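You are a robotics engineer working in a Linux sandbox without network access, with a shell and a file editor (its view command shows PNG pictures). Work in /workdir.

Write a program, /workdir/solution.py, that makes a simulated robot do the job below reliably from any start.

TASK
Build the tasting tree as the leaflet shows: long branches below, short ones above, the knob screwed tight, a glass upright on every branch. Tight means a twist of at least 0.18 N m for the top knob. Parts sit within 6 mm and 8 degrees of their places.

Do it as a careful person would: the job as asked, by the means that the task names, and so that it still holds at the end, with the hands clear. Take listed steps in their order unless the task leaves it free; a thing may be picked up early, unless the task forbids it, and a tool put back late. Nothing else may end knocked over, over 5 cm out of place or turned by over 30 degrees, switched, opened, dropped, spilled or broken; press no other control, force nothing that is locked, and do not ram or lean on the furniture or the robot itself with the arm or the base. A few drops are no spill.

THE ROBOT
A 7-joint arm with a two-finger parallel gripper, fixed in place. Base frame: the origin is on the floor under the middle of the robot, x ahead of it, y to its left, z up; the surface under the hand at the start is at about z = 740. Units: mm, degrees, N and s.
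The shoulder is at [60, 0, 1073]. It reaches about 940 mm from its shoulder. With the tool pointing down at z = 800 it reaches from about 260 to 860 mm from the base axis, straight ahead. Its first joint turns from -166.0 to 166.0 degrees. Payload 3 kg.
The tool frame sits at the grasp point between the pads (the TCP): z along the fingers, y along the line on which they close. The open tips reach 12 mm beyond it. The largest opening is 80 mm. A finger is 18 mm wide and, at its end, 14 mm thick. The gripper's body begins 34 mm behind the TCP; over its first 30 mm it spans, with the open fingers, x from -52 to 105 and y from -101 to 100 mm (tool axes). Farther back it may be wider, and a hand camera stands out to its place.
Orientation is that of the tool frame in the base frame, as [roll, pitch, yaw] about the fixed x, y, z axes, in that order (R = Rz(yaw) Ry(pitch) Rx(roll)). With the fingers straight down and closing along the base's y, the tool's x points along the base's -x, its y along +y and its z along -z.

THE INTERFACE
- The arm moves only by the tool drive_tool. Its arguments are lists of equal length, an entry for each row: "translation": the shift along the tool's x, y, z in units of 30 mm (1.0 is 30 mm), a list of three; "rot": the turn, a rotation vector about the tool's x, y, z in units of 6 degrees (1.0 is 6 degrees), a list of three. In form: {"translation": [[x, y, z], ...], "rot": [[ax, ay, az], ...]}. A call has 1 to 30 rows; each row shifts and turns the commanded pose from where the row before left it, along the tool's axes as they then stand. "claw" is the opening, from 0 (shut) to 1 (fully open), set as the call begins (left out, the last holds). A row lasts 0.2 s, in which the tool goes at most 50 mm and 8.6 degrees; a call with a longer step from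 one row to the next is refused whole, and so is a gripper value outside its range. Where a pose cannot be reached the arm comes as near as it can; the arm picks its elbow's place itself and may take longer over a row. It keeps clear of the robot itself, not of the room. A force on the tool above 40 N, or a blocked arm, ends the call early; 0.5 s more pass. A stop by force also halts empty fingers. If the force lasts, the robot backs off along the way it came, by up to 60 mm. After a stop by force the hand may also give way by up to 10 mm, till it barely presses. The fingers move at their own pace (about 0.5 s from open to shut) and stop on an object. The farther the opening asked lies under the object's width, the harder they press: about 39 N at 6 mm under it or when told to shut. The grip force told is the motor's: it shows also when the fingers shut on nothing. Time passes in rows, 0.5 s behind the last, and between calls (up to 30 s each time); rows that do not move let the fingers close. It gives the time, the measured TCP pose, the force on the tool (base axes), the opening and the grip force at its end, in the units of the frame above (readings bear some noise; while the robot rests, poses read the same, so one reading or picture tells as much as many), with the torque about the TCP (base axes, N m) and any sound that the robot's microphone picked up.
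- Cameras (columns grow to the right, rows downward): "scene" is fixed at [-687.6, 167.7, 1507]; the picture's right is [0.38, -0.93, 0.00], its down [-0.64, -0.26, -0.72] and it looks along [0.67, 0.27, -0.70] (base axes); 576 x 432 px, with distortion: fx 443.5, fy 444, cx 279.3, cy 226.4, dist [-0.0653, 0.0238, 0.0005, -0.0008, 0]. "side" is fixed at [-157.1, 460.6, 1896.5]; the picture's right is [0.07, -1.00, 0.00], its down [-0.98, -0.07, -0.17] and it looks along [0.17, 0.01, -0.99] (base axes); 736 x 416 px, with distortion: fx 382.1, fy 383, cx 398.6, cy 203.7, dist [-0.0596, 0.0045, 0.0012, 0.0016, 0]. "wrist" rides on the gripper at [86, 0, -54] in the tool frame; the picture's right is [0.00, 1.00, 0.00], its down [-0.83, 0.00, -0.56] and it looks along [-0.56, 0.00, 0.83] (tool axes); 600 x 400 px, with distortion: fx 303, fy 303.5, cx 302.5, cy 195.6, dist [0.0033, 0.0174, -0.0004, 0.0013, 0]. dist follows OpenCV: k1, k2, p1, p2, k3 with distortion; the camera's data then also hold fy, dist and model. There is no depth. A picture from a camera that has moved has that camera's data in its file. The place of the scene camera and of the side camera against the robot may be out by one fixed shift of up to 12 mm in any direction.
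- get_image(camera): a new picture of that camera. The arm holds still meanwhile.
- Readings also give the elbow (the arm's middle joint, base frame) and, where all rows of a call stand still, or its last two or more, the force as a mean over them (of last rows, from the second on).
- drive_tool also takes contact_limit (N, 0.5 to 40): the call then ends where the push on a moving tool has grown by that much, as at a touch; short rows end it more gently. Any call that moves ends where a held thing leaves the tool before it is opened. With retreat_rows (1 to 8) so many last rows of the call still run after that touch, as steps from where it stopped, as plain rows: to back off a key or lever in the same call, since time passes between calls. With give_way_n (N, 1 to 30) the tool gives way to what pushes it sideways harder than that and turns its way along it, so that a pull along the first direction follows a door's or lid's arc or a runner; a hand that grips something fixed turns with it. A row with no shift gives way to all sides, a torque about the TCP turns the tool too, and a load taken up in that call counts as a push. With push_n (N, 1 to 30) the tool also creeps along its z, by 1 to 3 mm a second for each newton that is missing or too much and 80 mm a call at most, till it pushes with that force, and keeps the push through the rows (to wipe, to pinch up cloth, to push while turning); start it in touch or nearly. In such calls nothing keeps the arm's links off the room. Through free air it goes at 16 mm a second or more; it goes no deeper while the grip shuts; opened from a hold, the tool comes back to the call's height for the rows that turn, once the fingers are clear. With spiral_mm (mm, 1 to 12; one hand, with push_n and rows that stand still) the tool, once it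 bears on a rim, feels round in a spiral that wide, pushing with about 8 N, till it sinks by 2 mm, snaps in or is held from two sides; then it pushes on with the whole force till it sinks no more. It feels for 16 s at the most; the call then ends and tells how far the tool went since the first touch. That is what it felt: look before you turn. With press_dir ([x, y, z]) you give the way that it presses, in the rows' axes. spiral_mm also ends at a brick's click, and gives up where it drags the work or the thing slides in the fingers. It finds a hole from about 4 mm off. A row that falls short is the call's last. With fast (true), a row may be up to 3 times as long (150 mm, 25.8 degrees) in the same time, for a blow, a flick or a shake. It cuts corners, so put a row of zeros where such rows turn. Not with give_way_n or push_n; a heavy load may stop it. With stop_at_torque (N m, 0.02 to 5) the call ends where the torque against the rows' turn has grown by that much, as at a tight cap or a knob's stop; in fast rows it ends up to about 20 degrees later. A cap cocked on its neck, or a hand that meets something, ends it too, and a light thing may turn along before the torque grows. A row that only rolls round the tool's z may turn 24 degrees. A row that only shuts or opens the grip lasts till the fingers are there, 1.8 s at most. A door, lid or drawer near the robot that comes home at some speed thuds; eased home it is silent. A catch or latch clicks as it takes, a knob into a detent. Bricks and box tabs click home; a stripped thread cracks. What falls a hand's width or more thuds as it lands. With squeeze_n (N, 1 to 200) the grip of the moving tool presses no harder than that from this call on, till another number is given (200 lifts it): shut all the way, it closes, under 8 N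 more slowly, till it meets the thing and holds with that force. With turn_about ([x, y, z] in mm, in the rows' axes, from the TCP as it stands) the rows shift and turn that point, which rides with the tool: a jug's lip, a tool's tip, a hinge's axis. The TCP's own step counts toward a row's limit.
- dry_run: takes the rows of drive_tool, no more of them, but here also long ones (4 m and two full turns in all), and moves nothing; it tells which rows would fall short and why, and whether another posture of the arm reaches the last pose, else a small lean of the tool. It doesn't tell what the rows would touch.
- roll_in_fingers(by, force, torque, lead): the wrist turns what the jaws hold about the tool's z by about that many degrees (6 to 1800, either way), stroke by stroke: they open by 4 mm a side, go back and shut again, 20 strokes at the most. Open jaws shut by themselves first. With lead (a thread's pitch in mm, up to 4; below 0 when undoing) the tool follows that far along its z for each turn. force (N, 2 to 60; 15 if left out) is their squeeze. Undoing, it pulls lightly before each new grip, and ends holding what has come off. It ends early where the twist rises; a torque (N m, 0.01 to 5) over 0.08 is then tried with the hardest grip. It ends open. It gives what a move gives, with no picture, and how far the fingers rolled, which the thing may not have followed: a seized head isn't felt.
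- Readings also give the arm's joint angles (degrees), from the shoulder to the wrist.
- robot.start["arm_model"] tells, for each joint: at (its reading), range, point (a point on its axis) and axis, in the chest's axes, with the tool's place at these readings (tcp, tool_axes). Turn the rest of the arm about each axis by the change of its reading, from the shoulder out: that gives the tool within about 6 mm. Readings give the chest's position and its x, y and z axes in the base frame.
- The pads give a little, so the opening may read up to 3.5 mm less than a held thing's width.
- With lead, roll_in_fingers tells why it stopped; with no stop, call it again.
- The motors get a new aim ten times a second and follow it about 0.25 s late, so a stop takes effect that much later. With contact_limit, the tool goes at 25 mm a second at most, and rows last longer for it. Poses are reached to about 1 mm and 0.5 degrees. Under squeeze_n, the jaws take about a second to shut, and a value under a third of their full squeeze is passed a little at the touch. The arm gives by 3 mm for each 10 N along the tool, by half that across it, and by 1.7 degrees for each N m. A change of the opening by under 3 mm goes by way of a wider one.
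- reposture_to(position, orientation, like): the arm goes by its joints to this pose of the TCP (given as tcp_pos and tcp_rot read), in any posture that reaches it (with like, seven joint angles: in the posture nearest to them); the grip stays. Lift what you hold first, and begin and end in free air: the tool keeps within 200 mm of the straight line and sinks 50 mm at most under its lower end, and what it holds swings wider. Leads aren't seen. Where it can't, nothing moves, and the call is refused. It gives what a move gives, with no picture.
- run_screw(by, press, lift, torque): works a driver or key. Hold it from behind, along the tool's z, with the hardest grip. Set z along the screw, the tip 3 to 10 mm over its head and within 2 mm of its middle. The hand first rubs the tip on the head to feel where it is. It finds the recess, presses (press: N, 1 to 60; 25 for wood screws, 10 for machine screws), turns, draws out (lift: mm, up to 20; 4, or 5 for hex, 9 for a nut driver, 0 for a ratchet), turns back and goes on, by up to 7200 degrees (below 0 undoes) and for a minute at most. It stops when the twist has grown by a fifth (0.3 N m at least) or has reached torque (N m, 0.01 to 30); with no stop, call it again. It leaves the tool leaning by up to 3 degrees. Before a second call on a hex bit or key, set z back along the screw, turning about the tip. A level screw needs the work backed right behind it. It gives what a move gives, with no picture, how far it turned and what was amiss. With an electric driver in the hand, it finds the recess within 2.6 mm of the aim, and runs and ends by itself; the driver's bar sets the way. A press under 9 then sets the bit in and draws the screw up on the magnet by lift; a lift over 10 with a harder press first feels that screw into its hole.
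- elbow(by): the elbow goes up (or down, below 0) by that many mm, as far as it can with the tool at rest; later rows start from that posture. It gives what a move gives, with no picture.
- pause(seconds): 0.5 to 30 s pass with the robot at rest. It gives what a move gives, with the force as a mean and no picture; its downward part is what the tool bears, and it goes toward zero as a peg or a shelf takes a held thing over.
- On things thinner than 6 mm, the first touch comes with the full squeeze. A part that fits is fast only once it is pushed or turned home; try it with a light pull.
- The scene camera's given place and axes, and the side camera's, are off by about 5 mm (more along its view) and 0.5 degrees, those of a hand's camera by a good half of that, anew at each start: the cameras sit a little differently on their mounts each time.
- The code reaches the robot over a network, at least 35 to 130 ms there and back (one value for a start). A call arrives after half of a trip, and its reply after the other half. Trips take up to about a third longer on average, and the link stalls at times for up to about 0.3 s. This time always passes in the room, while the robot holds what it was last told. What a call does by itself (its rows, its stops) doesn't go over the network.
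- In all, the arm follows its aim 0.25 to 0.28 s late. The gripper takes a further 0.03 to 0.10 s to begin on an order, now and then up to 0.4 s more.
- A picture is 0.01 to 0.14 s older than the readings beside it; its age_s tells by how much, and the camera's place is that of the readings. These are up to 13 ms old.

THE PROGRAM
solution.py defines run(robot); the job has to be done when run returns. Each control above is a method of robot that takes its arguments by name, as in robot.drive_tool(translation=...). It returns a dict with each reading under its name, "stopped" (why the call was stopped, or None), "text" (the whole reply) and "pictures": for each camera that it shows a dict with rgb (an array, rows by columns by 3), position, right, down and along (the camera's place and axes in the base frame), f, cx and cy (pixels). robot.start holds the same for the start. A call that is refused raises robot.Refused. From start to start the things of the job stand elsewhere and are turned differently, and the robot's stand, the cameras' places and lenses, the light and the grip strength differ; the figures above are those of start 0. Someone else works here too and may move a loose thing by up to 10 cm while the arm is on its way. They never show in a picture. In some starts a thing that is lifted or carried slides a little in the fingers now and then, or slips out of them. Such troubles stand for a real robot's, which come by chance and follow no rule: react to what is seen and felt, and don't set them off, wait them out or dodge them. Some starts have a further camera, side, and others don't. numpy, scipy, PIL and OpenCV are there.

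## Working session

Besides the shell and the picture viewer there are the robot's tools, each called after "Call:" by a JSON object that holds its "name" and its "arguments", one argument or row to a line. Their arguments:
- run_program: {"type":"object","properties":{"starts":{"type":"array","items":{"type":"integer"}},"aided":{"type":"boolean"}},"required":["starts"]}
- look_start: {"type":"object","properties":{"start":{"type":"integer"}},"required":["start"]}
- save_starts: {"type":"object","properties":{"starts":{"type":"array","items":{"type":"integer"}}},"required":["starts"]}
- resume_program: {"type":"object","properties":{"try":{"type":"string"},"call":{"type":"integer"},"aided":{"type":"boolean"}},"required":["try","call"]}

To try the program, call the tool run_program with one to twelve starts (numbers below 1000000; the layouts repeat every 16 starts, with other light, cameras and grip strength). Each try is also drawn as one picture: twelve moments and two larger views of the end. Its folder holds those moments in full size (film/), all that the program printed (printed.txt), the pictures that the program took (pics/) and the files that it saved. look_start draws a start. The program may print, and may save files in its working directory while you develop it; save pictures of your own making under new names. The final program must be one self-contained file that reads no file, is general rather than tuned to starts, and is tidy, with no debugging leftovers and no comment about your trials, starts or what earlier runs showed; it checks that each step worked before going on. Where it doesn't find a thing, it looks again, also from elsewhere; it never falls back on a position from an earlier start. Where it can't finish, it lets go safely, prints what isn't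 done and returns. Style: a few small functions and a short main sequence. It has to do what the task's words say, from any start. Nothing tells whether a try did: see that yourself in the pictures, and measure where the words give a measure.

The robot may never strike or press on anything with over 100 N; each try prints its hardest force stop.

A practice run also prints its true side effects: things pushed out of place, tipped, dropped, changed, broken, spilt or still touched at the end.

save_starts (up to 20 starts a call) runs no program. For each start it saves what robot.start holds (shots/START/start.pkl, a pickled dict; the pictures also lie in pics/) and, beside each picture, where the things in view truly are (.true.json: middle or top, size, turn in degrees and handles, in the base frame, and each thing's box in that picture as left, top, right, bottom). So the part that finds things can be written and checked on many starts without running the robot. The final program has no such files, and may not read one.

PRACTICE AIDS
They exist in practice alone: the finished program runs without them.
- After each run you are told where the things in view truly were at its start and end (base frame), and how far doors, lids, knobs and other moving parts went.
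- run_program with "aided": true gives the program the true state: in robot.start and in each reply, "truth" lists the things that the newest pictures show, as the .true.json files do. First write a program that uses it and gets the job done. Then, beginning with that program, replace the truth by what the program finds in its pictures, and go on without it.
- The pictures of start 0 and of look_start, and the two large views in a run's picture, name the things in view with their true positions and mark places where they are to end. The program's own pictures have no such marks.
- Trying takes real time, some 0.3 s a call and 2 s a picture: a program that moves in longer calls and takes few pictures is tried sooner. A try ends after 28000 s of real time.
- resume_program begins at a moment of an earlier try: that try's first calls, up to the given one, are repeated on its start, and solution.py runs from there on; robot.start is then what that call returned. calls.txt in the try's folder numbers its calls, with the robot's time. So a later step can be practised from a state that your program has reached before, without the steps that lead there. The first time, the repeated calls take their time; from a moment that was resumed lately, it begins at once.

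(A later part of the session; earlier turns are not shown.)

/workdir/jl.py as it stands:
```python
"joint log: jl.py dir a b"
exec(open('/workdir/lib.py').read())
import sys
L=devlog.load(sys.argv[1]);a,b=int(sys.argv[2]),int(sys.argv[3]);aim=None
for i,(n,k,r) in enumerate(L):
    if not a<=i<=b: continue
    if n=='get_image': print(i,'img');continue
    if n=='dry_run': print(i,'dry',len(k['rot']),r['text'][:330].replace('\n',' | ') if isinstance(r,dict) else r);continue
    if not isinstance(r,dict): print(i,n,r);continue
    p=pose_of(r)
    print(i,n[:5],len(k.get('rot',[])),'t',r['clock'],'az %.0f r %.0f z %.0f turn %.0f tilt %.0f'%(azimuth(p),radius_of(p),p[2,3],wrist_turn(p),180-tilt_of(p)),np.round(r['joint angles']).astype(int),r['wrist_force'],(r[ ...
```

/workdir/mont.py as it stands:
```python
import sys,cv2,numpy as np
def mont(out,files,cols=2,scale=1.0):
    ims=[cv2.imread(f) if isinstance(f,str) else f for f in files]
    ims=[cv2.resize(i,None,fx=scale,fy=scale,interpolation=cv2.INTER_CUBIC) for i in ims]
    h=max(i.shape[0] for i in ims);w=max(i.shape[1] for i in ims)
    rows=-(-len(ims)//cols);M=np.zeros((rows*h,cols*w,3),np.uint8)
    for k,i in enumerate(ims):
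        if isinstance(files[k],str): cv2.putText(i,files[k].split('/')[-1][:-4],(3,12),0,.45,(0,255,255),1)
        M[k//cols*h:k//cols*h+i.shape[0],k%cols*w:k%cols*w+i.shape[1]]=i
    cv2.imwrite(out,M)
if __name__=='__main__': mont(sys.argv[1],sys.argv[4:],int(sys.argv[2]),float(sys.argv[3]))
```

Call:
{"name": "run_program", "arguments": {
  "starts": [21,36,26,29]
}}

```text
start 21: the program ran to its end; ended at 1452 s after 571 calls; force stops 0; side effects: none; picture: runs/028_start21/film.png
truly, at the start (base frame, mm): tree foot middle [151.0, 635.0, 827.0], turned 87.0 degrees; trunk sleeve middle [173.0, 743.0, 775.0], turned 0.0 degrees; upper hub middle [409.0, 723.0, 752.0], turned 12.0 degrees; long branch middle [-201.0, 478.0, 755.0], turned -174.0 degrees; tasting glass middle [275.0, 540.0, 774.0], turned 1.0 degrees; long branch middle [-167.0, 563.0, 755.0], turned 170.0 degrees; tasting glass middle [281.0, 706.0, 774.0], turned -117.0 degrees; long branch middle [-192.0, 657.0, 755.0], turned -170.0 degrees; tasting glass middle [491.0, 498.0, 774.0], turned -6.0 degrees; long branch middle [51.0, 476.0, 755.0], turned -83.0 degrees; tasting glass middle [366.0, 531.0, 774.0], turned 69.0 degrees; short branch middle [-34.0, 624.0, 755.0], turned 45.0 degrees; tasting glass middle [378.0, 453.0, 774.0], turned -100.0 degrees; short branch middle [87.0, 774.0, 755.0], turned 10.0 degrees; tasting glass middle [463.0, 609.0, 774.0], turned -86.0 degrees; short branch middle [160.0, 469.0, 755.0], turned -136.0 degrees
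truly, at the end (base frame, mm): tree foot middle [151.0, 635.0, 827.0], turned 87.0 degrees; trunk sleeve middle [151.0, 635.0, 844.0], turned 140.0 degrees; upper hub middle [151.0, 635.0, 891.0], turned -47.0 degrees; long branch middle [78.0, 638.0, 804.0], turned 177.0 degrees; tasting glass middle [94.0, 584.0, 921.0], turned -21.0 degrees; long branch middle [224.0, 632.0, 804.0], turned -3.0 degrees; tasting glass middle [257.0, 631.0, 826.0], turned -134.0 degrees; long branch middle [154.0, 709.0, 804.0], turned 87.0 degrees; tasting glass middle [99.0, 690.0, 921.0], turned 53.0 degrees; long branch middle [148.0, 562.0, 805.0], turned -93.0 degrees; tasting glass middle [46.0, 639.0, 826.0], turned 141.0 degrees; short branch middle [191.0, 592.0, 899.0], turned -47.0 degrees; tasting glass middle [146.0, 530.0, 827.0], turned -132.0 degrees; short branch middle [111.0, 678.0, 899.0], turned 133.0 degrees; tasting glass middle [156.0, 741.0, 826.0], turned 77.0 degrees; short branch middle [108.0, 595.0, 899.0], turned -137.0 degrees
refit glass #119 [ 0.02 -0.96  1.07 -0.04  1.37 -0.  ] 0.73/100
CK p16 call 511 t 1326.1 real 1994
  refit glass #120 [ 2.18 -0.56  0.    0.    0.    0.  ] 0.80/129
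shut t 1341.8 F [-0.02 -0.08  0.17] w 50.2 [ 0.37 -0.51 -0.   -0.   -0.1  -0.2 ]  
  inhand glass #121 [ 1.24  0.06  0.65 -0.12 -0.4  -0.  ] 0.68/91
  refit foot #122 [-0.12  0.42  0.    0.    0.    0.16] 0.66/825
  inhand glass #123 [-1.33 -0.38 -0.34 -0.02  0.33  0.  ] 0.71/92
  tree under the hand 0.68/894
pushed t 1360.2 F [-0.3 -0.2  0.9] w 50.2 [0.1  0.19 2.11 0.09 0.19 0.06] row 13: the force on the tool changed b 
  refit glass #124 [ 0.5   0.68  0.46  0.05  0.75 -0.  ] 0.73/100
CK p17 call 529 t 1364.5 real 2046
  refit glass #125 [1.04 0.58 0.   0.   0.   0.  ] 0.71/129
shut t 1377.9 F [-0.2   0.04 -0.13] w 51.8 [ 0.15  0.03 -0.6   0.05 -0.   -0.09]  
  inhand glass #126 [ 2.31 -0.22  0.59 -0.03  0.52 -0.02] 0.66/89
  refit foot #127 [-0.85 -0.27  0.    0.    0.   -0.02] 0.62/1308
  inhand glass #128 [-0.12 -0.01 -0.08  0.05  0.37  0.03] 0.66/89
  tree under the hand 0.61/1021
pushed t 1395.9 F [0.9 0.1 1.4] w 51.8 [-0.21 -0.    0.6   0.34 -0.13  0.17] row 13: the force on the tool changed b 
  refit glass #129 [ 0.49 -0.55  0.67  0.1   1.78 -0.  ] 0.71/100
CK p18 call 546 t 1400.3 real 2093
  refit glass #130 [ 1.69 -1.1   0.    0.    0.    0.  ] 0.80/128
shut t 1412.4 F [-0.05  0.04  0.19] w 51.0 [ 0.21  0.78  0.1  -0.3  -0.2  -0.1 ]  
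  inhand glass #131 [ 1.1  -0.04  0.07 -0.17 -0.24 -0.  ] 0.70/96
  refit foot #132 [ 0.09  0.09  0.    0.    0.   -0.05] 0.63/1364
  inhand glass #133 [-0.49  0.06 -0.13  0.07  0.26  0.  ] 0.73/96
  tree under the hand 0.51/1004
pushed t 1431.3 F [ 0.4 -0.3  1.1] w 51.0 [0.26 0.17 2.02 0.02 0.01 0.  ] row 12: the force on the tool changed b 
  refit glass #134 [ 0.56  0.22  1.07  0.1   0.44 -0.  ] 0.70/100
  refit foot #135 [ 0.1  -0.03  0.    0.    0.   -0.01] 0.60/7845
  refit glass #136 [0.17 0.6  0.33 0.04 0.82 0.  ] 0.77/235
  refit glass #137 [ 0.31 -0.14 -0.07 -0.01  0.44 -0.  ] 0.75/246
  refit glass #138 [ 0.18  0.21 -0.51  0.03  0.53  0.  ] 0.77/197
  refit glass #139 [ 2.01 -0.03  0.33  0.03  0.5   0.  ] 0.81/236
  refit glass #140 [ 0.09 -0.34  1.82  0.18  0.78 -0.  ] 0.69/374
  refit glass #141 [-1.09  0.63  1.49 -0.05  1.43  0.  ] 0.76/333
  refit glass #142 [-0.17 -1.06  1.5   0.21  1.33  0.  ] 0.80/369
  refit glass #143 [ 0.44 -0.31  0.2  -0.14  1.58 -0.  ] 0.77/316
The tree is built, with the knob tight and a glass on every branch.

start 36: the program ran to its end; ended at 1090 s after 443 calls; force stops 0; side effects: none; picture: runs/028_start36/film.png
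truly, at the start (base frame, mm): tree foot middle [191.0, 512.0, 827.0], turned -179.0 degrees; trunk sleeve middle [55.0, 425.0, 775.0], turned -85.0 degrees; upper hub middle [331.0, 389.0, 752.0], turned 179.0 degrees; long branch middle [-260.0, 417.0, 755.0], turned 13.0 degrees; tasting glass middle [383.0, 564.0, 774.0], turned 139.0 degrees; long branch middle [-274.0, 512.0, 755.0], turned 172.0 degrees; tasting glass middle [514.0, 552.0, 774.0], turned -35.0 degrees; long branch middle [-355.0, 664.0, 755.0], turned 112.0 degrees; tasting glass middle [554.0, 738.0, 774.0], turned -82.0 degrees; long branch middle [-253.0, 668.0, 755.0], turned -74.0 degrees; tasting glass middle [-13.0, 735.0, 774.0], turned 10.0 degrees; short branch middle [-71.0, 411.0, 755.0], turned 171.0 degrees; tasting glass middle [462.0, 686.0, 774.0], turned -101.0 degrees; short branch middle [-20.0, 562.0, 755.0], turned -94.0 degrees; tasting glass middle [410.0, 463.0, 774.0], turned 158.0 degrees; short branch middle [-120.0, 507.0, 755.0], turned 156.0 degrees
truly, at the end (base frame, mm): tree foot middle [191.0, 512.0, 827.0], turned -179.0 degrees; trunk sleeve middle [191.0, 512.0, 844.0], turned -85.0 degrees; upper hub middle [191.0, 512.0, 891.0], turned -134.0 degrees; long branch middle [118.0, 510.0, 804.0], turned -179.0 degrees; tasting glass middle [297.0, 515.0, 826.0], turned -175.0 degrees; long branch middle [265.0, 513.0, 804.0], turned 1.0 degrees; tasting glass middle [244.0, 566.0, 921.0], turned -34.0 degrees; long branch middle [189.0, 585.0, 804.0], turned 91.0 degrees; tasting glass middle [554.0, 738.0, 774.0], turned -82.0 degrees; long branch middle [193.0, 438.0, 804.0], turned -89.0 degrees; tasting glass middle [247.0, 458.0, 921.0],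 turned -21.0 degrees; short branch middle [150.0, 470.0, 899.0], turned -134.0 degrees; tasting glass middle [136.0, 565.0, 921.0], turned -70.0 degrees; short branch middle [234.0, 471.0, 899.0], turned -44.0 degrees; tasting glass middle [193.0, 406.0, 826.0], turned 144.0 degrees; short branch middle [232.0, 554.0, 899.0], turned 46.0 degrees
w 12: the force on the tool changed b 
  refit glass #96 [ 0.33  0.61  0.53 -0.12  0.4  -0.  ] 0.71/100
CK p18 call 373 t 974.7 real 1624
Setback: found no glass that can be brought to the tree.
  refit foot #97 [-0.44  0.13  0.    0.    0.    0.04] 0.64/5748
  refit foot #98 [ 0.24  0.11  0.    0.    0.   -0.  ] 0.66/7831
  refit glass #99 [ 0.69  0.23 -0.76 -0.05  0.87 -0.  ] 0.77/250
  refit glass #100 [ 0.02  0.75 -0.21  0.08  0.72  0.  ] 0.79/260
  refit glass #101 [ 0.22 -0.4   0.02  0.    0.24  0.  ] 0.76/271
  refit glass #102 [ 1.6  -0.21  0.92  0.06 -0.25  0.  ] 0.76/266
  refit glass #103 [-1.35 -0.1   1.31 -0.07  1.43 -0.  ] 0.78/369
  refit glass #104 [-0.9   0.17  0.45 -0.05  2.    0.  ] 0.78/325
  refit glass #105 [-2.45 -1.38 -0.12  0.11 -0.27  0.  ] 0.11/373
  refit glass #106 [ 0.95 -0.38 -0.59  0.02  2.16 -0.  ] 0.76/304
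['g']
CK p18 call 394 t 1004.6 real 1678
Setback: found no glass that can be brought to the tree.
  refit foot #107 [-0.22  0.12  0.    0.    0.   -0.06] 0.64/5737
  refit foot #108 [ 0.13 -0.15  0.    0.    0.    0.09] 0.65/7804
  refit glass #109 [ 0.92  0.19 -0.2  -0.09  0.48  0.  ] 0.76/243
  refit glass #110 [-0.18  0.6   0.13  0.05  0.67 -0.  ] 0.80/260
  refit glass #111 [-0.04 -0.55 -0.15  0.01  0.51  0.  ] 0.77/271
  refit glass #112 [ 1.27 -0.27  1.04  0.05 -0.02  0.  ] 0.77/265
  refit glass #113 [-1.09 -0.04  1.43  0.08  1.16 -0.  ] 0.77/365
  refit glass #114 [-0.94  0.02  0.81 -0.08  1.87  0.  ] 0.76/325
  refit glass #115 [-2.46 -1.27 -0.16  0.07 -0.18 -0.  ] 0.11/372
  refit glass #116 [ 0.68 -0.41 -0.61 -0.02  2.42  0.  ] 0.76/303
['g']
CK p18 call 415 t 1042.5 real 1737
Setback: found no glass that can be brought to the tree.
  refit foot #117 [-0.17  0.14  0.    0.    0.   -0.06] 0.64/5746
  refit foot #118 [ 0.18 -0.05  0.    0.    0.    0.05] 0.64/7816
  refit glass #119 [ 1.38  0.12 -0.91 -0.12  0.38 -0.  ] 0.76/239
  refit glass #120 [ 0.15  0.56 -0.21  0.08  0.55 -0.  ] 0.80/250
  refit glass #121 [-0.17 -0.38  0.27  0.03  0.6   0.  ] 0.76/274
  refit glass #122 [ 1.18 -0.29  1.1   0.05  0.04 -0.  ] 0.76/264
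  refit glass #123 [-0.96 -0.07  1.35  0.03  1.28 -0.  ] 0.77/366
  refit glass #124 [-0.92  0.27  0.67  0.14  1.88  0.  ] 0.77/330
  refit glass #125 [-2.47 -1.39 -0.18 -0.02  0.11  0.  ] 0.10/374
  refit glass #126 [ 0.97 -0.29 -0.6   0.02  2.09 -0.  ] 0.75/303
['g']
CK p18 call 436 t 1080.1 real 1797
Setback: found no glass that can be brought to the tree.
Not done: 1 x glass not in place.

start 26: the program ran to its end; ended at 898 s after 368 calls; force stops 0; side effects: none; picture: runs/028_start26/film.png
truly, at the start (base frame, mm): tree foot middle [196.0, 616.0, 827.0], turned -3.0 degrees; trunk sleeve middle [-49.0, 514.0, 775.0], turned -11.0 degrees; upper hub middle [236.0, 475.0, 752.0], turned -86.0 degrees; long branch middle [-246.0, 519.0, 755.0], turned 99.0 degrees; tasting glass middle [496.0, 534.0, 774.0], turned 29.0 degrees; long branch middle [-131.0, 541.0, 755.0], turned 84.0 degrees; tasting glass middle [322.0, 704.0, 774.0], turned 71.0 degrees; long branch middle [22.0, 773.0, 755.0], turned 89.0 degrees; tasting glass middle [628.0, 455.0, 774.0], turned -12.0 degrees; long branch middle [-248.0, 705.0, 755.0], turned 114.0 degrees; tasting glass middle [362.0, 578.0, 774.0], turned 59.0 degrees; short branch middle [-105.0, 431.0, 755.0], turned 179.0 degrees; tasting glass middle [512.0, 644.0, 774.0], turned 157.0 degrees; short branch middle [25.0, 520.0, 755.0], turned 50.0 degrees; tasting glass middle [399.0, 777.0, 774.0], turned 78.0 degrees; short branch middle [38.0, 632.0, 755.0], turned -144.0 degrees
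truly, at the end (base frame, mm): tree foot middle [196.0, 616.0, 827.0], turned -3.0 degrees; trunk sleeve middle [196.0, 616.0, 844.0], turned -25.0 degrees; upper hub middle [196.0, 616.0, 891.0], turned -48.0 degrees; long branch middle [199.0, 690.0, 805.0], turned 87.0 degrees; tasting glass middle [496.0, 534.0, 774.0], turned 29.0 degrees; long branch middle [269.0, 613.0, 805.0], turned -3.0 degrees; tasting glass middle [322.0, 704.0, 774.0], turned 71.0 degrees; long branch middle [193.0, 543.0, 805.0], turned -93.0 degrees; tasting glass middle [628.0, 455.0, 774.0], turned -12.0 degrees; long branch middle [123.0, 620.0, 805.0], turned 177.0 degrees; tasting glass middle [362.0, 578.0, 774.0], turned 59.0 degrees; short branch middle [-105.0, 431.0, 755.0], turned 179.0 degrees; tasting glass middle [512.0, 644.0, 774.0], turned 157.0 degrees; short branch middle [25.0, 520.0, 755.0], turned 50.0 degrees; tasting glass middle [399.0, 777.0, 774.0], turned 78.0 degrees; short branch middle [-154.0, 638.0, 755.0], turned -11.0 degrees
 0.72/1129
  inhand sleeve #60 [ 0.09 -0.42 -0.15 -0.04  0.21  0.  ] 0.62/77
  tree under the hand 0.69/1144
pushed t 693.6 F [-0.1  0.9  0.1] w 22.0 [-0.04 -0.08 26.95  0.27  0.13 -0.27] row 12: the force on the tool changed b 
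pushed t 695.6 F [ 0.3  0.1 -0.6] w 22.0 [ 0.36 -0.18 10.95  0.17  0.03  0.03]  
  refit sleeve #61 [-0.23 -0.2  -0.26  0.06 -0.1   0.  ] 0.60/82
CK p5 call 276 t 700.0 real 1189
  refit hub #62 [-0.77 -0.48  0.    0.    0.    0.23] 0.80/197
shut t 711.5 F [-0.14  0.04  0.05] w 58.6 [-0.08 -0.19 -0.79  0.2   0.1  -0.15]  
  inhand hub #63 [ 0.25  0.38 -0.18  0.02 -0.23 -0.38] 0.81/166
  refit foot #64 [-0.84  1.23  0.    0.    0.   -0.53] 0.69/1008
  inhand hub #65 [-0.36 -0.47 -0.9  -0.21  0.08  0.17] 0.77/167
  tree under the hand 0.68/1044
pushed t 727.2 F [-0.4 -0.1  1.1] w 58.6 [ 0.36  0.25 20.92 -0.11  0.15  0.29] row 15: the force on the tool changed b 
pushed t 731.3 F [ 0.1  0.3 -0.6] w 58.6 [-0.04  0.35 -0.98  0.09  0.15  0.29] row 18: the force on the tool changed b 
  refit hub #66 [ 0.6   0.46 -0.72 -0.15 -0.11 -0.15] 0.75/181
CK p6 call 294 t 735.7 real 1246
  refit knob #67 [-2.61 -6.21  0.    0.    0.   -0.  ] 0.29/76
Setback: the knob is not where it was.
  refit foot #68 [-0.06  0.14  0.    0.    0.   -0.03] 0.66/3904
  refit foot #69 [0.1  0.06 0.   0.   0.   0.05] 0.74/4627
  refit knob #70 [ 2.63  3.25  0.48 -0.01 -0.62 -0.  ] 0.02/294
['g', 's', 's', 's', 's', 'g', 'g', 'g', 'g', 'g', 'g', 'g', 'k']
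CK p6 call 320 t 790.2 real 1315
  refit knob #71 [-6.64 -3.73  0.    0.    0.   -0.  ] 0.38/76
Setback: the knob is not where it was.
  refit foot #72 [-0.44 -0.4   0.    0.    0.   -0.03] 0.67/3903
  refit foot #73 [0.3  0.26 0.   0.   0.   0.07] 0.74/4651
  refit knob #74 [-0.37 -1.66  0.07  0.    0.48 -0.  ] 0.04/291
['s', 's', 'g', 's', 's', 'g', 'g', 'g', 'g', 'g', 'g', 'g', 'k']
CK p6 call 340 t 828.8 real 1366
  refit knob #75 [-6.03 -5.09  0.    0.    0.   -0.  ] 0.39/76
Setback: the knob is not where it was.
  refit foot #76 [-0.39 -0.54  0.    0.    0.    0.01] 0.68/3912
  refit foot #77 [ 0.52  0.52  0.    0.    0.   -0.15] 0.73/4647
  refit knob #78 [-1.09 -3.18 -0.   -0.06  0.34 -0.  ] 0.06/293
['s', 'g', 's', 's', 's', 'g', 'g', 'g', 'g', 'g', 'g', 'g', 'k']
CK p6 call 361 t 876.7 real 1420
  refit knob #79 [-4.42 -5.24  0.    0.    0.   -0.  ] 0.37/76
Setback: the knob is not where it was.
Not done: 1 x knob not in place; 4 x short branch not in place; 8 x glass not in place; the knob is not tight.

start 29: the program ran to its end; ended at 1305 s after 486 calls; force stops 0; side effects: none; picture: runs/028_start29/film.png
truly, at the start (base frame, mm): tree foot middle [243.0, 600.0, 827.0], turned -94.0 degrees; trunk sleeve middle [371.0, 562.0, 775.0], turned 111.0 degrees; upper hub middle [262.0, 438.0, 752.0], turned 116.0 degrees; long branch middle [-168.0, 435.0, 755.0], turned -170.0 degrees; tasting glass middle [381.0, 493.0, 774.0], turned -158.0 degrees; long branch middle [-90.0, 519.0, 755.0], turned -176.0 degrees; tasting glass middle [646.0, 633.0, 774.0], turned -118.0 degrees; long branch middle [-119.0, 622.0, 755.0], turned 98.0 degrees; tasting glass middle [634.0, 466.0, 774.0], turned -128.0 degrees; long branch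 middle [-45.0, 773.0, 755.0], turned -173.0 degrees; tasting glass middle [483.0, 397.0, 774.0], turned 125.0 degrees; short branch middle [-23.0, 409.0, 755.0], turned -109.0 degrees; tasting glass middle [439.0, 581.0, 774.0], turned -3.0 degrees; short branch middle [95.0, 438.0, 755.0], turned 85.0 degrees; tasting glass middle [774.0, 514.0, 774.0], turned -21.0 degrees; short branch middle [71.0, 558.0, 755.0], turned -174.0 degrees
truly, at the end (base frame, mm): tree foot middle [239.0, 599.0, 827.0], turned -90.0 degrees; trunk sleeve middle [240.0, 599.0, 844.0], turned -174.0 degrees; upper hub middle [240.0, 599.0, 891.0], turned -135.0 degrees; long branch middle [240.0, 673.0, 804.0], turned 90.0 degrees; tasting glass middle [345.0, 599.0, 826.0], turned -82.0 degrees; long branch middle [239.0, 526.0, 804.0], turned -90.0 degrees; tasting glass middle [294.0, 545.0, 921.0], turned -43.0 degrees; long branch middle [166.0, 600.0, 804.0], turned 180.0 degrees; tasting glass middle [295.0, 654.0, 921.0], turned -112.0 degrees; long branch middle [313.0, 599.0, 804.0], turned 0.0 degrees; tasting glass middle [186.0, 653.0, 921.0], turned 170.0 degrees; short branch middle [198.0, 641.0, 899.0], turned 135.0 degrees; tasting glass middle [133.0, 601.0, 826.0], turned -123.0 degrees; short branch middle [281.0, 640.0, 899.0], turned 45.0 degrees; tasting glass middle [185.0, 547.0, 921.0], turned -36.0 degrees; short branch middle [281.0, 557.0, 899.0], turned -45.0 degrees
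   0.    0.   -0.1 ] 0.60/1203
  inhand glass #104 [-0.75  0.3  -0.04 -0.01  0.06 -0.01] 0.71/115
  tree under the hand 0.62/978
pushed t 1204.9 F [ 0.1 -1.  -0.5] w 51.1 [ 0.59 -0.44  3.22 -0.27 -0.03  0.09] row 10: the force on the tool changed b 
pushed t 1206.1 F [0.4 0.4 1.6] w 51.1 [ 0.79 -0.44  3.02  0.18 -0.03 -0.16] row 4: the force on the tool changed by 
  refit glass #105 [-1.28  0.88  1.78  0.06  1.43 -0.  ] 0.69/100
CK p17 call 440 t 1210.5 real 1871
  unwind [  9. -10.  53. 122.   9.  64. -52.] 1214.3 [ 62.  -6.   2. 122.   0.  63. -45.] 1216.6
  refit glass #106 [0.58 0.24 0.   0.   0.   0.  ] 0.80/128
shut t 1227.5 F [ 0.26 -0.07  0.13] w 48.8 [-0.54  1.24  0.1  -0.   -0.2  -0.  ]  
  inhand glass #107 [-0.08  0.26  0.06 -0.14 -0.18 -0.  ] 0.62/109
  refit foot #108 [-0.11 -0.24  0.    0.    0.    0.01] 0.65/1395
  inhand glass #109 [-0.28  0.19 -0.11 -0.    0.68  0.  ] 0.68/108
  tree under the hand 0.54/949
pushed t 1246.2 F [-0.4  0.5  1. ] w 48.8 [-0.66 -0.08  1.24  0.21 -0.33 -0.03] row 12: the force on the tool changed b 
  refit glass #110 [ 2.22  0.85 -0.12  0.02  0.38  0.  ] 0.68/100
CK p18 call 459 t 1250.6 real 1918
  refit glass #111 [-0.1  -0.21  0.    0.    0.   -0.  ] 0.77/62
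shut t 1264.0 F [-0.17  0.26  0.1 ] w 51.0 [0.71 0.12 0.1  0.12 0.2  0.24]  
  inhand glass #112 [-0.07  0.06  0.27 -0.04  0.33  0.03] 0.64/58
  refit foot #113 [ 0.57 -0.13  0.    0.    0.    0.14] 0.62/1713
  inhand glass #114 [-0.29  0.19 -0.02  0.   -0.04 -0.  ] 0.70/56
  tree under the hand 0.65/1630
pushed t 1284.1 F [0.1 0.8 1.6] w 51.0 [-0.23  0.75  2.57  0.12  0.23  0.08] row 10: the force on the tool changed b 
pushed t 1285.5 F [-0.3 -0.1  0.9] w 51.0 [-0.63  0.75  2.17  0.14  0.43  0.31] row 5: the force on the tool changed by 
  refit glass #115 [ 2.24 -0.96 -1.69  0.03  0.2   0.  ] 0.79/62
  refit foot #116 [-0.11 -0.01  0.    0.    0.    0.09] 0.60/7920
  refit glass #117 [ 0.78 -0.18 -0.7  -0.1   0.66  0.  ] 0.77/250
  refit glass #118 [ 1.08  0.28 -0.92  0.06  1.35 -0.  ] 0.76/282
  refit glass #119 [ 0.59 -0.6  -0.47 -0.04  0.79  0.  ] 0.77/240
  refit glass #120 [ 2.    0.64 -0.42  0.04  0.23  0.  ] 0.80/259
  refit glass #121 [ 0.65 -0.21  1.45 -0.01  1.34  0.  ] 0.73/362
  refit glass #122 [-1.66  0.05  1.07  0.2   1.85  0.  ] 0.72/326
  refit glass #123 [ 0.29 -0.95  2.54  0.01  0.72  0.  ] 0.81/387
  refit glass #124 [ 0.66  0.53  1.96  0.    0.47 -0.  ] 0.76/312
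The tree is built, with the knob tight and a glass on every branch.
```

```bash
cd /workdir; cat v/sim2.txt | cut -c1-300; grep -n "Setback\|Moving\|fell short\|fallen\|spiral" runs/028*/printed.txt | cut -c1-230; grep -h unwind runs/028*/printed.txt | head -40
```

```text
0 3 moved foot by 74 ok 19 foot r 512 parks 2 [] t 703 cpu 65 {'hand': (6.0, 10, ['release']), 'crook': (2.6, 5, ['pick']), 'spare': (31.8, 18, ['look_at_tree']), 'wrist': (14.9, 4, ['pick']), 'held': (4.6, 0, ['pick'])} s s12 l10 l10 l10 l10 s h12 k s s s s g20 g24 g24 g10 g g g g 
1 3 moved foot by 52 ok 19 foot r 577 parks 1 [] t 689 cpu 55 {'hand': (5.0, 9, ['lower']), 'crook': (2.0, 13, ['release']), 'spare': (6.2, 15, ['pick']), 'wrist': (3.6, 0, ['look_at_tree']), 'held': (11.1, 8, ['look_at_tree'])} s12 l10 l l10 l10 s h k s30 s10 s30 s g20 g24 g20 g24 g g g g20 
2 3 moved foot by 82 FAIL found no knob that can be brought to the tree 6 foot r 541 parks 3 [] t 321 cpu 37 {'hand': (7.8, 4, ['lower']), 'crook': (3.7, 0, ['lower']), 'spare': (8.8, 3, ['pick']), 'wrist': (3.2, 1, ['pick']), 'held': (10.0, 0, ['lower'])} h g l10 l10 l10 l30 l10 s h 
3 3 moved foot by 65 ok 19 foot r 669 parks 0 ['way [  0. -15.   0.]'] t 684 cpu 53 {'hand': (2.6, 14, ['release']), 'crook': (2.6, 12, ['lower']), 'spare': (8.9, 15, ['pick']), 'wrist': (-0.6, 2, ['look_at_tree']), 'held': (19.5, 6, ['look_at_tree'])} l10 l10 l l10 s10 h k20 s10 s s s g20 g20 g24 g
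4 3 moved foot by 53 ok 19 foot r 483 parks 1 [] t 676 cpu 53 {'hand': (6.0, 8, ['release']), 'crook': (1.5, 14, ['release']), 'spare': (6.7, 18, ['pick']), 'wrist': (5.4, 0, ['look_at_tree']), 'held': (24.9, 0, ['pick'])} s l10 l10 l10 l s h k s s s s g20 g24 g24 g20 g g g10 g48 
5 3 moved foot by 45 ok 19 foot r 625 parks 4 ["way hit 0 z761 w20.0 short branch ['long branch', 'long branch']", "way hit 0 z761 w20.0 short branch ['long branch', 'long branch']", "way hit 0 z761 w20.0 short branch ['long branch', 'long branch']"] t 768 cpu 65 {'hand': (0.0, 0, ['release']), 'cro
6 3 moved foot by 58 ok 19 foot r 532 parks 3 [] t 728 cpu 59 {'hand': (6.0, 10, ['release']), 'crook': (2.8, 7, ['pick']), 'spare': (26.1, 10, ['look_at_tree']), 'wrist': (3.3, 0, ['look_at_tree']), 'held': (21.0, 0, ['pick'])} g g s l10 l10 l10 l10 s h k12 s s s s g20 g20 g24 g10 g g g g 
7 3 moved foot by 90 FAIL found no short branch that can be brought to the tree 10 foot r 582 parks 5 ["way hit 0 z764 w8 short branch ['glass']", "way hit 0 z762 w8 short branch ['glass']", "way hit 0 z761 w8 short branch ['glass']"] t 502 cpu 40 {'hand': (0.0, 0, ['set_down']), 'crook': (3.0, 6, [
8 3 moved foot by 67 ok 19 foot r 538 parks 4 [] t 750 cpu 63 {'hand': (5.7, 8, ['lower']), 'crook': (3.1, 1, ['pick']), 'spare': (9.0, 2, ['look_at_tree']), 'wrist': (11.4, 11, ['pick']), 'held': (19.7, 0, ['pick'])} g g g l10 l10 l l10 s h k s s10 s g s g24 g20 g24 g10 g g g g 
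9 3 moved foot by 44 ok 19 foot r 595 parks 3 ['way [  0. -45.   0.]'] t 756 cpu 68 {'hand': (5.7, 8, ['lower']), 'crook': (2.5, 13, ['release']), 'spare': (4.1, 15, ['pick']), 'wrist': (21.5, 10, ['lower']), 'held': (24.0, 13, ['look_at_tree'])} s g l10 l10 l10 l s h12 k12 s10 s10 s s12 s g24 g20 g
10 3 moved foot by 55 ok 19 foot r 577 parks 2 [] t 715 cpu 57 {'hand': (3.0, 7, ['lower']), 'crook': (0.0, 5, ['pick']), 'spare': (8.1, 14, ['pick']), 'wrist': (9.6, 5, ['pick']), 'held': (5.9, 5, ['pick'])} s l l l10 s l10 s h36 k10 s s s s g24 g20 g20 g20 g30 g g10 g 
11 3 moved foot by 74 ok 19 foot r 600 parks 1 [] t 690 cpu 51 {'hand': (2.6, 14, ['release']), 'crook': (1.8, 13, ['lower']), 'spare': (1.7, 9, ['look_at_tree']), 'wrist': (8.9, 10, ['lower']), 'held': (21.1, 3, ['release'])} s l10 l10 l10 l s h k s s10 s10 s g24 g20 g20 g g20 g g g10 
12 3 moved foot by 73 ok 19 foot r 565 parks 1 [] t 663 cpu 44 {'hand': (2.9, 11, ['look_at_tree']), 'crook': (-0.5, 6, ['pick']), 'spare': (7.5, 2, ['look_at_tree']), 'wrist': (19.1, 11, ['pick']), 'held': (10.2, 11, ['look_at_tree'])} h12 l10 l10 l l10 s h k24 s s s s g30 g20 g24 g10 g g g g 
13 3 moved foot by 77 FAIL found no short branch that can be brought to the tree 10 foot r 653 parks 1 [] t 383 cpu 21 {'hand': (6.0, 9, ['release']), 'crook': (2.3, 6, ['pick']), 'spare': (19.2, 0, ['pick']), 'wrist': (26.8, 3, ['pick']), 'held': (20.0, 2, ['release'])} s l10 l10 l10 l10 s h k20 s 
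14 3 moved foot by 48 ok 19 foot r 508 parks 3 [] t 747 cpu 49 {'hand': (5.1, 7, ['lower']), 'crook': (1.5, 14, ['lower']), 'spare': (22.1, 12, ['pick']), 'wrist': (2.3, 2, ['look_at_tree']), 'held': (23.3, 0, ['pick'])} h12 s s10 l10 l10 l10 l10 s h k12 s30 s s s g20 g24 g20 g20 g g g20 g 
15 3 moved foot by 85 ok 19 foot r 670 parks 4 ['way [-30. -30.   0.]'] t 783 cpu 68 {'hand': (2.6, 14, ['release']), 'crook': (2.5, 5, ['pick']), 'spare': (3.1, 0, ['pick']), 'wrist': (14.9, 10, ['release']), 'held': (20.0, 13, ['look_at_tree'])} g g g20 l30 l10 l10 l s h12 k s s s g s10 g20 g24 g2
0 2 moved knob by 44 ok 19 foot r 573 parks 0 [] t 632 cpu 54 {'hand': (5.7, 7, ['lower']), 'crook': (2.6, 5, ['pick']), 'spare': (21.1, 6, ['pick']), 'wrist': (19.3, 1, ['look_at_tree']), 'held': (7.7, 6, ['pick'])} l10 l10 l10 l10 s h k12 s10 s s s g20 g24 g20 g10 g g g g 
1 2 moved glass by 87 ok 19 foot r 548 parks 1 [] t 682 cpu 58 {'hand': (5.1, 7, ['lower']), 'crook': (2.9, 5, ['pick']), 'spare': (22.5, 16, ['look_at_tree']), 'wrist': (3.6, 0, ['look_at_tree']), 'held': (7.2, 6, ['look_at_tree'])} s l10 l l10 l10 s h k24 s30 s s10 s g20 g24 g24 g10 g g30 g g20 
2 2 moved hub by 89 ok 19 foot r 592 parks 2 [] t 711 cpu 50 {'hand': (6.0, 10, ['release']), 'crook': (3.7, 6, ['pick']), 'spare': (8.8, 3, ['pick']), 'wrist': (2.0, 8, ['pick']), 'held': (15.2, 10, ['set_down'])} l10 l10 l10 l30 l10 s h k12 s s s s48 s g20 g24 g10 g10 g g g30 g 
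3 2 moved glass by 45 ok 19 foot r 619 parks 3 [] t 749 cpu 44 {'hand': (6.0, 10, ['release']), 'crook': (2.0, 13, ['lower']), 'spare': (0.3, 14, ['look_at_tree']), 'wrist': (-0.6, 2, ['look_at_tree']), 'held': (19.5, 6, ['look_at_tree'])} s g l10 l10 l l10 s10 h k20 s s s g s g20 g24 g20 g10 g g g 
4 2 moved glass by 77 ok 19 foot r 528 parks 1 [] t 670 cpu 38 {'hand': (6.0, 7, ['release']), 'crook': (1.8, 17, ['look_at_tree']), 'spare': (6.7, 17, ['pick']), 'wrist': (5.4, 0, ['look_at_tree']), 'held': (18.9, 0, ['pick'])} g l10 l10 l10 l s h k s s s s g20 g24 g24 g10 g10 g g48 g 
5 2 moved glass by 48 ok 19 foot r 643 parks 6 [] t 826 cpu 51 {'hand': (2.6, 14, ['release']), 'crook': (-0.8, 2, ['pick']), 'spare': (3.2, 11, ['look_at_tree']), 'wrist': (3.2, 11, ['pick']), 'held': (9.7, 0, ['set_down'])} s s12 l10 l10 s l20 l l10 s h24 k10 s s s12 s g s g20 g10 g24 g g g g30 g 
6 2 moved short branch by 46 ok 19 foot r 504 parks 3 [] t 735 cpu 53 {'hand': (6.0, 10, ['release']), 'crook': (1.8, 6, ['pick']), 'spare': (15.4, 16, ['look_at_tree']), 'wrist': (3.3, 0, ['look_at_tree']), 'held': (9.4, 6, ['look_at_tree'])} s s g l10 l l10 l10 s h k24 s s s s g24 g20 g24 g10 g g 
7 2 moved short branch by 75 ok 19 foot r 647 parks 1 [] t 663 cpu 48 {'hand': (2.6, 14, ['release']), 'crook': (-0.0, 7, ['pick']), 'spare': (8.0, 15, ['pick']), 'wrist': (2.3, 11, ['pick']), 'held': (10.7, 1, ['pick'])} g l10 l l10 l s h k s30 s20 s s g20 g24 g20 g g30 g g g 
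8 2 moved glass by 52 ok 19 foot r 560 parks 5 [] t 789 cpu 58 {'hand': (6.0, 10, ['release']), 'crook': (0.4, 10, ['pick']), 'spare': (9.0, 1, ['look_at_tree']), 'wrist': (5.2, 10, ['lower']), 'held': (12.1, 11, ['look_at_tree'])} h s g l10 l l10 l10 s h k s s s12 s s10 s g20 g20 g20 g10 g g g g 
9 2 moved glass by 84 ok 19 foot r 595 parks 1 [] t 665 cpu 53 {'hand': (4.5, 14, ['release']), 'crook': (3.0, 3, ['pick']), 'spare': (31.8, 18, ['look_at_tree']), 'wrist': (10.1, 8, ['pick']), 'held': (17.4, 15, ['pick'])} l10 l10 l10 l10 s h12 k12 s s s10 s12 s g20 g24 g10 g10 g g g g20 
10 2 moved glass by 74 ok 19 foot r 631 parks 3 [] t 746 cpu 53 {'hand': (6.0, 10, ['release']), 'crook': (2.3, 1, ['look_at_tree']), 'spare': (4.0, 13, ['pick']), 'wrist': (6.3, 10, ['lower']), 'held': (4.3, 14, ['pick'])} k h s l l30 l l10 s h k s s s s g20 g36 g10 g10 g30 g10 g g 
11 2 moved hub by 100 ok 19 foot r 529 parks 1 [] t 685 cpu 56 {'hand': (4.7, 10, ['pick']), 'crook': (1.9, 11, ['pick']), 'spare': (1.7, 10, ['look_at_tree']), 'wrist': (2.9, 11, ['pick']), 'held': (-0.0, 0, ['set_down'])} h12 l10 l10 l10 l10 s h k s30 s s10 s10 g48 g20 g24 g10 g g20 g g10 
12 2 moved knob by 69 ok 19 foot r 553 parks 3 [] t 724 cpu 58 {'hand': (5.7, 10, ['lower']), 'crook': (2.9, 12, ['pick']), 'spare': (7.5, 2, ['look_at_tree']), 'wrist': (14.4, 10, ['release']), 'held': (0.6, 6, ['pick'])} h12 s12 l10 l10 l l10 s h g k s s s s10 g24 g20 g24 g10 g g g g 
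13 2 moved long branch by 90 ok 19 foot r 625 parks 1 [] t 683 cpu 44 {'hand': (5.1, 5, ['look_at_tree']), 'crook': (-0.5, 6, ['pick']), 'spare': (7.4, 18, ['pick']), 'wrist': (9.9, 11, ['pick']), 'held': (8.0, 5, ['look_at_tree'])} s l10 l10 l10 l10 s h24 k24 s10 s10 s s g24 g20 g20 g10 g g30 g g30
14 2 moved knob by 43 ok 19 foot r 533 parks 1 [] t 682 cpu 40 {'hand': (5.0, 8, ['lower']), 'crook': (2.5, 5, ['pick']), 'spare': (22.1, 12, ['pick']), 'wrist': (2.3, 1, ['look_at_tree']), 'held': (16.1, 5, ['look_at_tree'])} k l10 l10 l10 l10 s h12 k s30 s30 s10 s g20 g24 g20 g10 g g g20 g 
15 2 moved glass by 54 ok 19 foot r 642 parks 3 [] t 718 cpu 41 {'hand': (2.6, 14, ['release']), 'crook': (2.2, 12, ['release']), 'spare': (3.1, 0, ['pick']), 'wrist': (12.8, 10, ['release']), 'held': (12.6, 11, ['look_at_tree'])} h g20 l10 l10 l10 l10 s h k s s s g s10 g20 g20 g24 g g g30 g10 g 
runs/028_start21/printed.txt:7:Moving a sleeve to a free spot.
runs/028_start21/printed.txt:12:Setback: the sleeve did not stay where it was put.
runs/028_start21/printed.txt:18:  fallen sleeve #12 [-38.67 -29.79  -5.35 -34.09  85.44  33.97] 0.68/366
runs/028_start21/printed.txt:20:Moving a short branch to a free spot.
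runs/028_start21/printed.txt:79:Setback: the hub is not where it was.
runs/028_start21/printed.txt:130:Setback: a move was stopped: stopped in row 14: the held thing left the tool; the commanded pose is now the measured one.
runs/028_start21/printed.txt:157:Setback: found no short branch that can be brought to the tree.
runs/028_start21/printed.txt:163:Moving a short branch to a free spot.
runs/028_start21/printed.txt:191:Setback: a move was stopped: stopped in row 8: the held thing left the tool; the commanded pose is now the measured one.
runs/028_start21/printed.txt:199:  fallen glass #99 [-28.29 -17.86   4.25 -25.29  83.02  27.25] 0.75/448
runs/028_start26/printed.txt:7:Moving a knob to a free spot.
runs/028_start26/printed.txt:12:Moving a hub to a free spot.
runs/028_start26/printed.txt:17:Moving a short branch to a free spot.
runs/028_start26/printed.txt:24:Setback: the long branch is not where it was.
runs/028_start26/printed.txt:34:Setback: a move was stopped: stopped in row 9: the held thing left the tool; the commanded pose is now the measured one.
runs/028_start26/printed.txt:63:Setback: the long branch does not sit in its place.
runs/028_start26/printed.txt:70:  fallen long branch #38 [ 65.82   0.26  37.7  -58.15   0.19 168.17] 0.67/1007
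runs/028_start26/printed.txt:72:Moving a long branch to a free spot.
runs/028_start26/printed.txt:87:spiral t 541.8 F [-0.73 -0.58  2.03] w 7.9 [-1.17  1.13 -0.36 -0.44 -0.68 -1.86] row 5: it sank and bears again, or is h {'the tool went since the first touch': [-0.5, 0.7, -17.8]}
runs/028_start26/printed.txt:98:spiral t 590.9 F [ 0.33 -0.6   1.36] w 7.4 [-0.2   1.26 -0.36  0.18 -1.03  0.57] row 5: it sank and bears again, or is h {'the tool went since the first touch': [0.3, -0.1, -17.8]}
runs/028_start26/printed.txt:109:spiral t 652.5 F [ 0.37 -0.36  2.57] w 7.4 [ 0.97 -0.59  0.15 -0.04 -0.82  1.46]  {'the tool went since the first touch': [1.0, -0.1, -0.7]}
runs/028_start26/printed.txt:133:Setback: the knob is not where it was.
runs/028_start26/printed.txt:140:Setback: the knob is not where it was.
runs/028_start26/printed.txt:147:Setback: the knob is not where it was.
runs/028_start26/printed.txt:154:Setback: the knob is not where it was.
runs/028_start29/printed.txt:7:Moving a sleeve to a free spot.
runs/028_start29/printed.txt:21:spiral t 120.2 F [-0.49 -0.96  1.31] w 7.7 [-0.16  0.49  1.51 -0.18  0.16 -0.93] row 5: it sank and bears again, or is h {'the tool went since the first touch': [0.3, -0.2, -16.5]}
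runs/028_start29/printed.txt:34:Setback: the hand met something on its way to the long branch.
runs/028_start29/printed.txt:116:Setback: the knob is not between the fingers.
runs/028_start36/printed.txt:26:spiral t 127.4 F [ 0.32 -0.86  1.18] w 7.6 [ 0.76  0.67  1.77 -0.24  0.99  0.13] row 5: it sank and bears again, or is h {'the tool went since the first touch': [0.5, -0.7, -16.8]}
runs/028_start36/printed.txt:37:spiral t 176.2 F [-0.2  -0.74  1.25] w 7.5 [ 0.89  0.02  0.3   0.12 -0.27  0.57] row 5: it sank and bears again, or is h {'the tool went since the first touch': [0.2, -0.2, -16.8]}
runs/028_start36/printed.txt:49:spiral t 230.0 F [ 0.07 -0.79  1.41] w 7.3 [-1.32 -1.   -0.04 -0.   -0.93 -0.69] row 5: it sank and bears again, or is h {'the tool went since the first touch': [-0.4, -0.6, -17.9]}
runs/028_start36/printed.txt:198:Setback: found no glass that can be brought to the tree.
runs/028_start36/printed.txt:211:Setback: found no glass that can be brought to the tree.
runs/028_start36/printed.txt:224:Setback: found no glass that can be brought to the tree.
runs/028_start36/printed.txt:237:Setback: found no glass that can be brought to the tree.
  unwind [ 33.  -8.  41. 122.   6.  64. -49.] 271.8 [ 74.  -5.   2. 122.   0.  63. -45.] 273.7
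  unwind [ 43.  -7.  38. 122.   5.  63. -49.] 324.2 [ 79.  -6.   4. 122.   1.  63. -46.] 326.0
  unwind [ 32.  -8.  48. 122.   7.  64. -50.] 705.5 [ 79.  -6.   3. 122.   0.  63. -45.] 707.6
  unwind [116.  -6. -30. 122.  -4.  63. -42.] 1001.3 [ 83.  -6.   2. 122.   0.  63. -45.] 1003.0
  unwind [ 45.  -7.  37. 122.   5.  64. -49.] 1290.0 [ 81.  -5.   2. 122.   0.  64. -45.] 1291.9
  unwind [-32.  11. 122. 122. -11.  64. -37.] 359.7 [ 83.  -6.   4. 122.   0.  63. -45.] 363.9
  unwind [122.  -8. -41. 122.  -6.  63. -41.] 286.3 [ 78.  -6.   2. 122.   0.  63. -45.] 288.3
  unwind [ 135.   94. -121.  109.   83.  121.  -18.] 630.0 [ 78.  -6.  -4. 122.  -0.  63. -45.] 634.8
  unwind [118.  -8. -41. 122.  -6.  63. -41.] 879.7 [ 77.  -6.  -1. 122.  -0.  63. -45.] 881.7
  unwind [122.  -8. -44. 122.  -6.  63. -40.] 966.9 [ 78.  -6.  -1. 122.   0.  63. -45.] 969.0
  unwind [  9. -10.  53. 122.   9.  64. -52.] 1214.3 [ 62.  -6.   2. 122.   0.  63. -45.] 1216.6
  unwind [-37.  10. 123. 122. -10.  64. -37.] 187.4 [ 78.  -6.   5. 122.   1.  64. -46.] 191.6
  unwind [ 30.  -8.  44. 122.   6.  64. -50.] 530.0 [ 74.  -6.   1. 122.   0.  63. -45.] 532.1
  unwind [-36.  14. 114. 121. -14.  65. -34.] 651.3 [ 73.  -5.   0. 122.  -0.  64. -45.] 655.5
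  unwind [122.  -7. -41. 122.  -5.  63. -41.] 703.3 [ 78.  -6.   1. 122.   0.  63. -45.] 705.5
```

```bash
cd /workdir && cat shots.sh; D=runs/028_start26 ./shots.sh 67 71 75 79; python jl.py runs/028_start36 370 398 | cut -c1-330
```

```text
#!/bin/bash
d=${D:-$(ls -d /workdir/runs/* | tail -1)}; cd /workdir; rm -f v/a.png; python mont.py v/a.png ${C:-3} ${S:-0.75} $(for n in "$@"; do printf "$d/shot%03d.jpg " $n; done)
370 drive 14 t 970.3 az 72 r 596 z 947 turn 34 tilt 1 [ 65  17   7 115  -3  49 -32] [1.0, 0.1, 0.7] stopped in row 12: the force on the tool changed by as much as was ask 
371 drive 4 t 971.9 az 72 r 596 z 947 turn 34 tilt 1 [ 65  17   7 115  -3  49 -32] [-1.0, 0.1, 0.8]  
372 drive 11 t 974.7 az 72 r 598 z 1005 turn 34 tilt 1 [ 64  13   8 111  -2  57 -32] [-0.1, -0.6, 0.5]  
373 img
374 dry 6 would fall short: row 5, 6 (row 5: joint 2, 7 at its end (1 is at the shoulder); short by 40.0 mm and 0.0 degrees; another posture of the arm reaches the last pose)
375 dry 6 would fall short: row 4, 5, 6 (row 4: joint 2, 7 at its end (1 is at the shoulder); short by 7.0 mm and 3.0 degrees; another posture of the arm reaches the last pose)
376 dry 6 would fall short: row 5, 6 (row 5: joint 2, 7 at its end (1 is at the shoulder); short by 40.0 mm and 0.0 degrees; another posture of the arm reaches the last pose)
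377 dry 6 would fall short: row 4, 5, 6 (row 4: joint 2, 7 at its end (1 is at the shoulder); short by 7.0 mm and 3.0 degrees; another posture of the arm reaches the last pose)
378 dry 6 would fall short: row 5, 6 (row 5: joint 2, 7 at its end (1 is at the shoulder); short by 40.0 mm and 0.0 degrees; another posture of the arm reaches the last pose)
379 dry 6 would fall short: row 4, 5, 6 (row 4: joint 2, 7 at its end (1 is at the shoulder); short by 7.0 mm and 3.0 degrees; another posture of the arm reaches the last pose)
380 drive 3 t 977.9 az 72 r 598 z 1006 turn 34 tilt 1 [ 64  13   8 111  -2  57 -32] [-0.6, 0.8, 0.5]  
381 drive 10 t 980.7 az 60 r 494 z 1185 turn -0 tilt 17 [ 58  -1   2 100   0  98   0] [0.8, 0.7, 0.7]  
382 img
383 drive 8 t 983.1 az 85 r 493 z 1185 turn 0 tilt 17 [ 68  -1  16 100   0  98   0] [-0.3, -0.6, 0.1]  
384 img
385 drive 8 t 985.6 az 110 r 496 z 1188 turn 0 tilt 17 [79  0 31 99  0 98  0] [0.0, 1.6, 0.5]  
386 img
387 drive 22 t 993.0 az 75 r 581 z 1005 turn 171 tilt 0 [  66   10    9  116   -2   54 -170] [0.3, 0.6, -0.1]  
388 img
389 drive 15 t 996.8 az 77 r 530 z 1012 turn 88 tilt 25 [ 73   3  12 124 -30  60 -64] [0.0, 0.4, -0.7]  
390 img
391 drive 16 t 1000.8 az 76 r 474 z 1005 turn -0 tilt 0 [ 66  -8  10 138   2  50  -1] [0.4, -0.2, 0.0]  
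392 img
393 drive 15 t 1004.6 az 74 r 532 z 1014 turn -78 tilt 25 [ 59   6   8 120  25  65  58] [0.0, 0.0, 0.5]  
394 img
395 dry 9 would fall short: row 8, 9 (row 8: joint 2, 7 at its end (1 is at the shoulder); short by 41.0 mm and 0.0 degrees; another posture of the arm reaches the last pose)
396 dry 9 would fall short: row 7, 8, 9 (row 7: joint 2, 7 at its end (1 is at the shoulder); short by 6.0 mm and 3.0 degrees; another posture of the arm reaches the last pose)
397 dry 9 would fall short: row 8, 9 (row 8: joint 2, 7 at its end (1 is at the shoulder); short by 41.0 mm and 0.0 degrees; another posture of the arm reaches the last pose)
398 dry 9 would fall short: row 7, 8, 9 (row 7: joint 2, 7 at its end (1 is at the shoulder); short by 6.0 mm and 3.0 degrees; another posture of the arm reaches the last pose)
```

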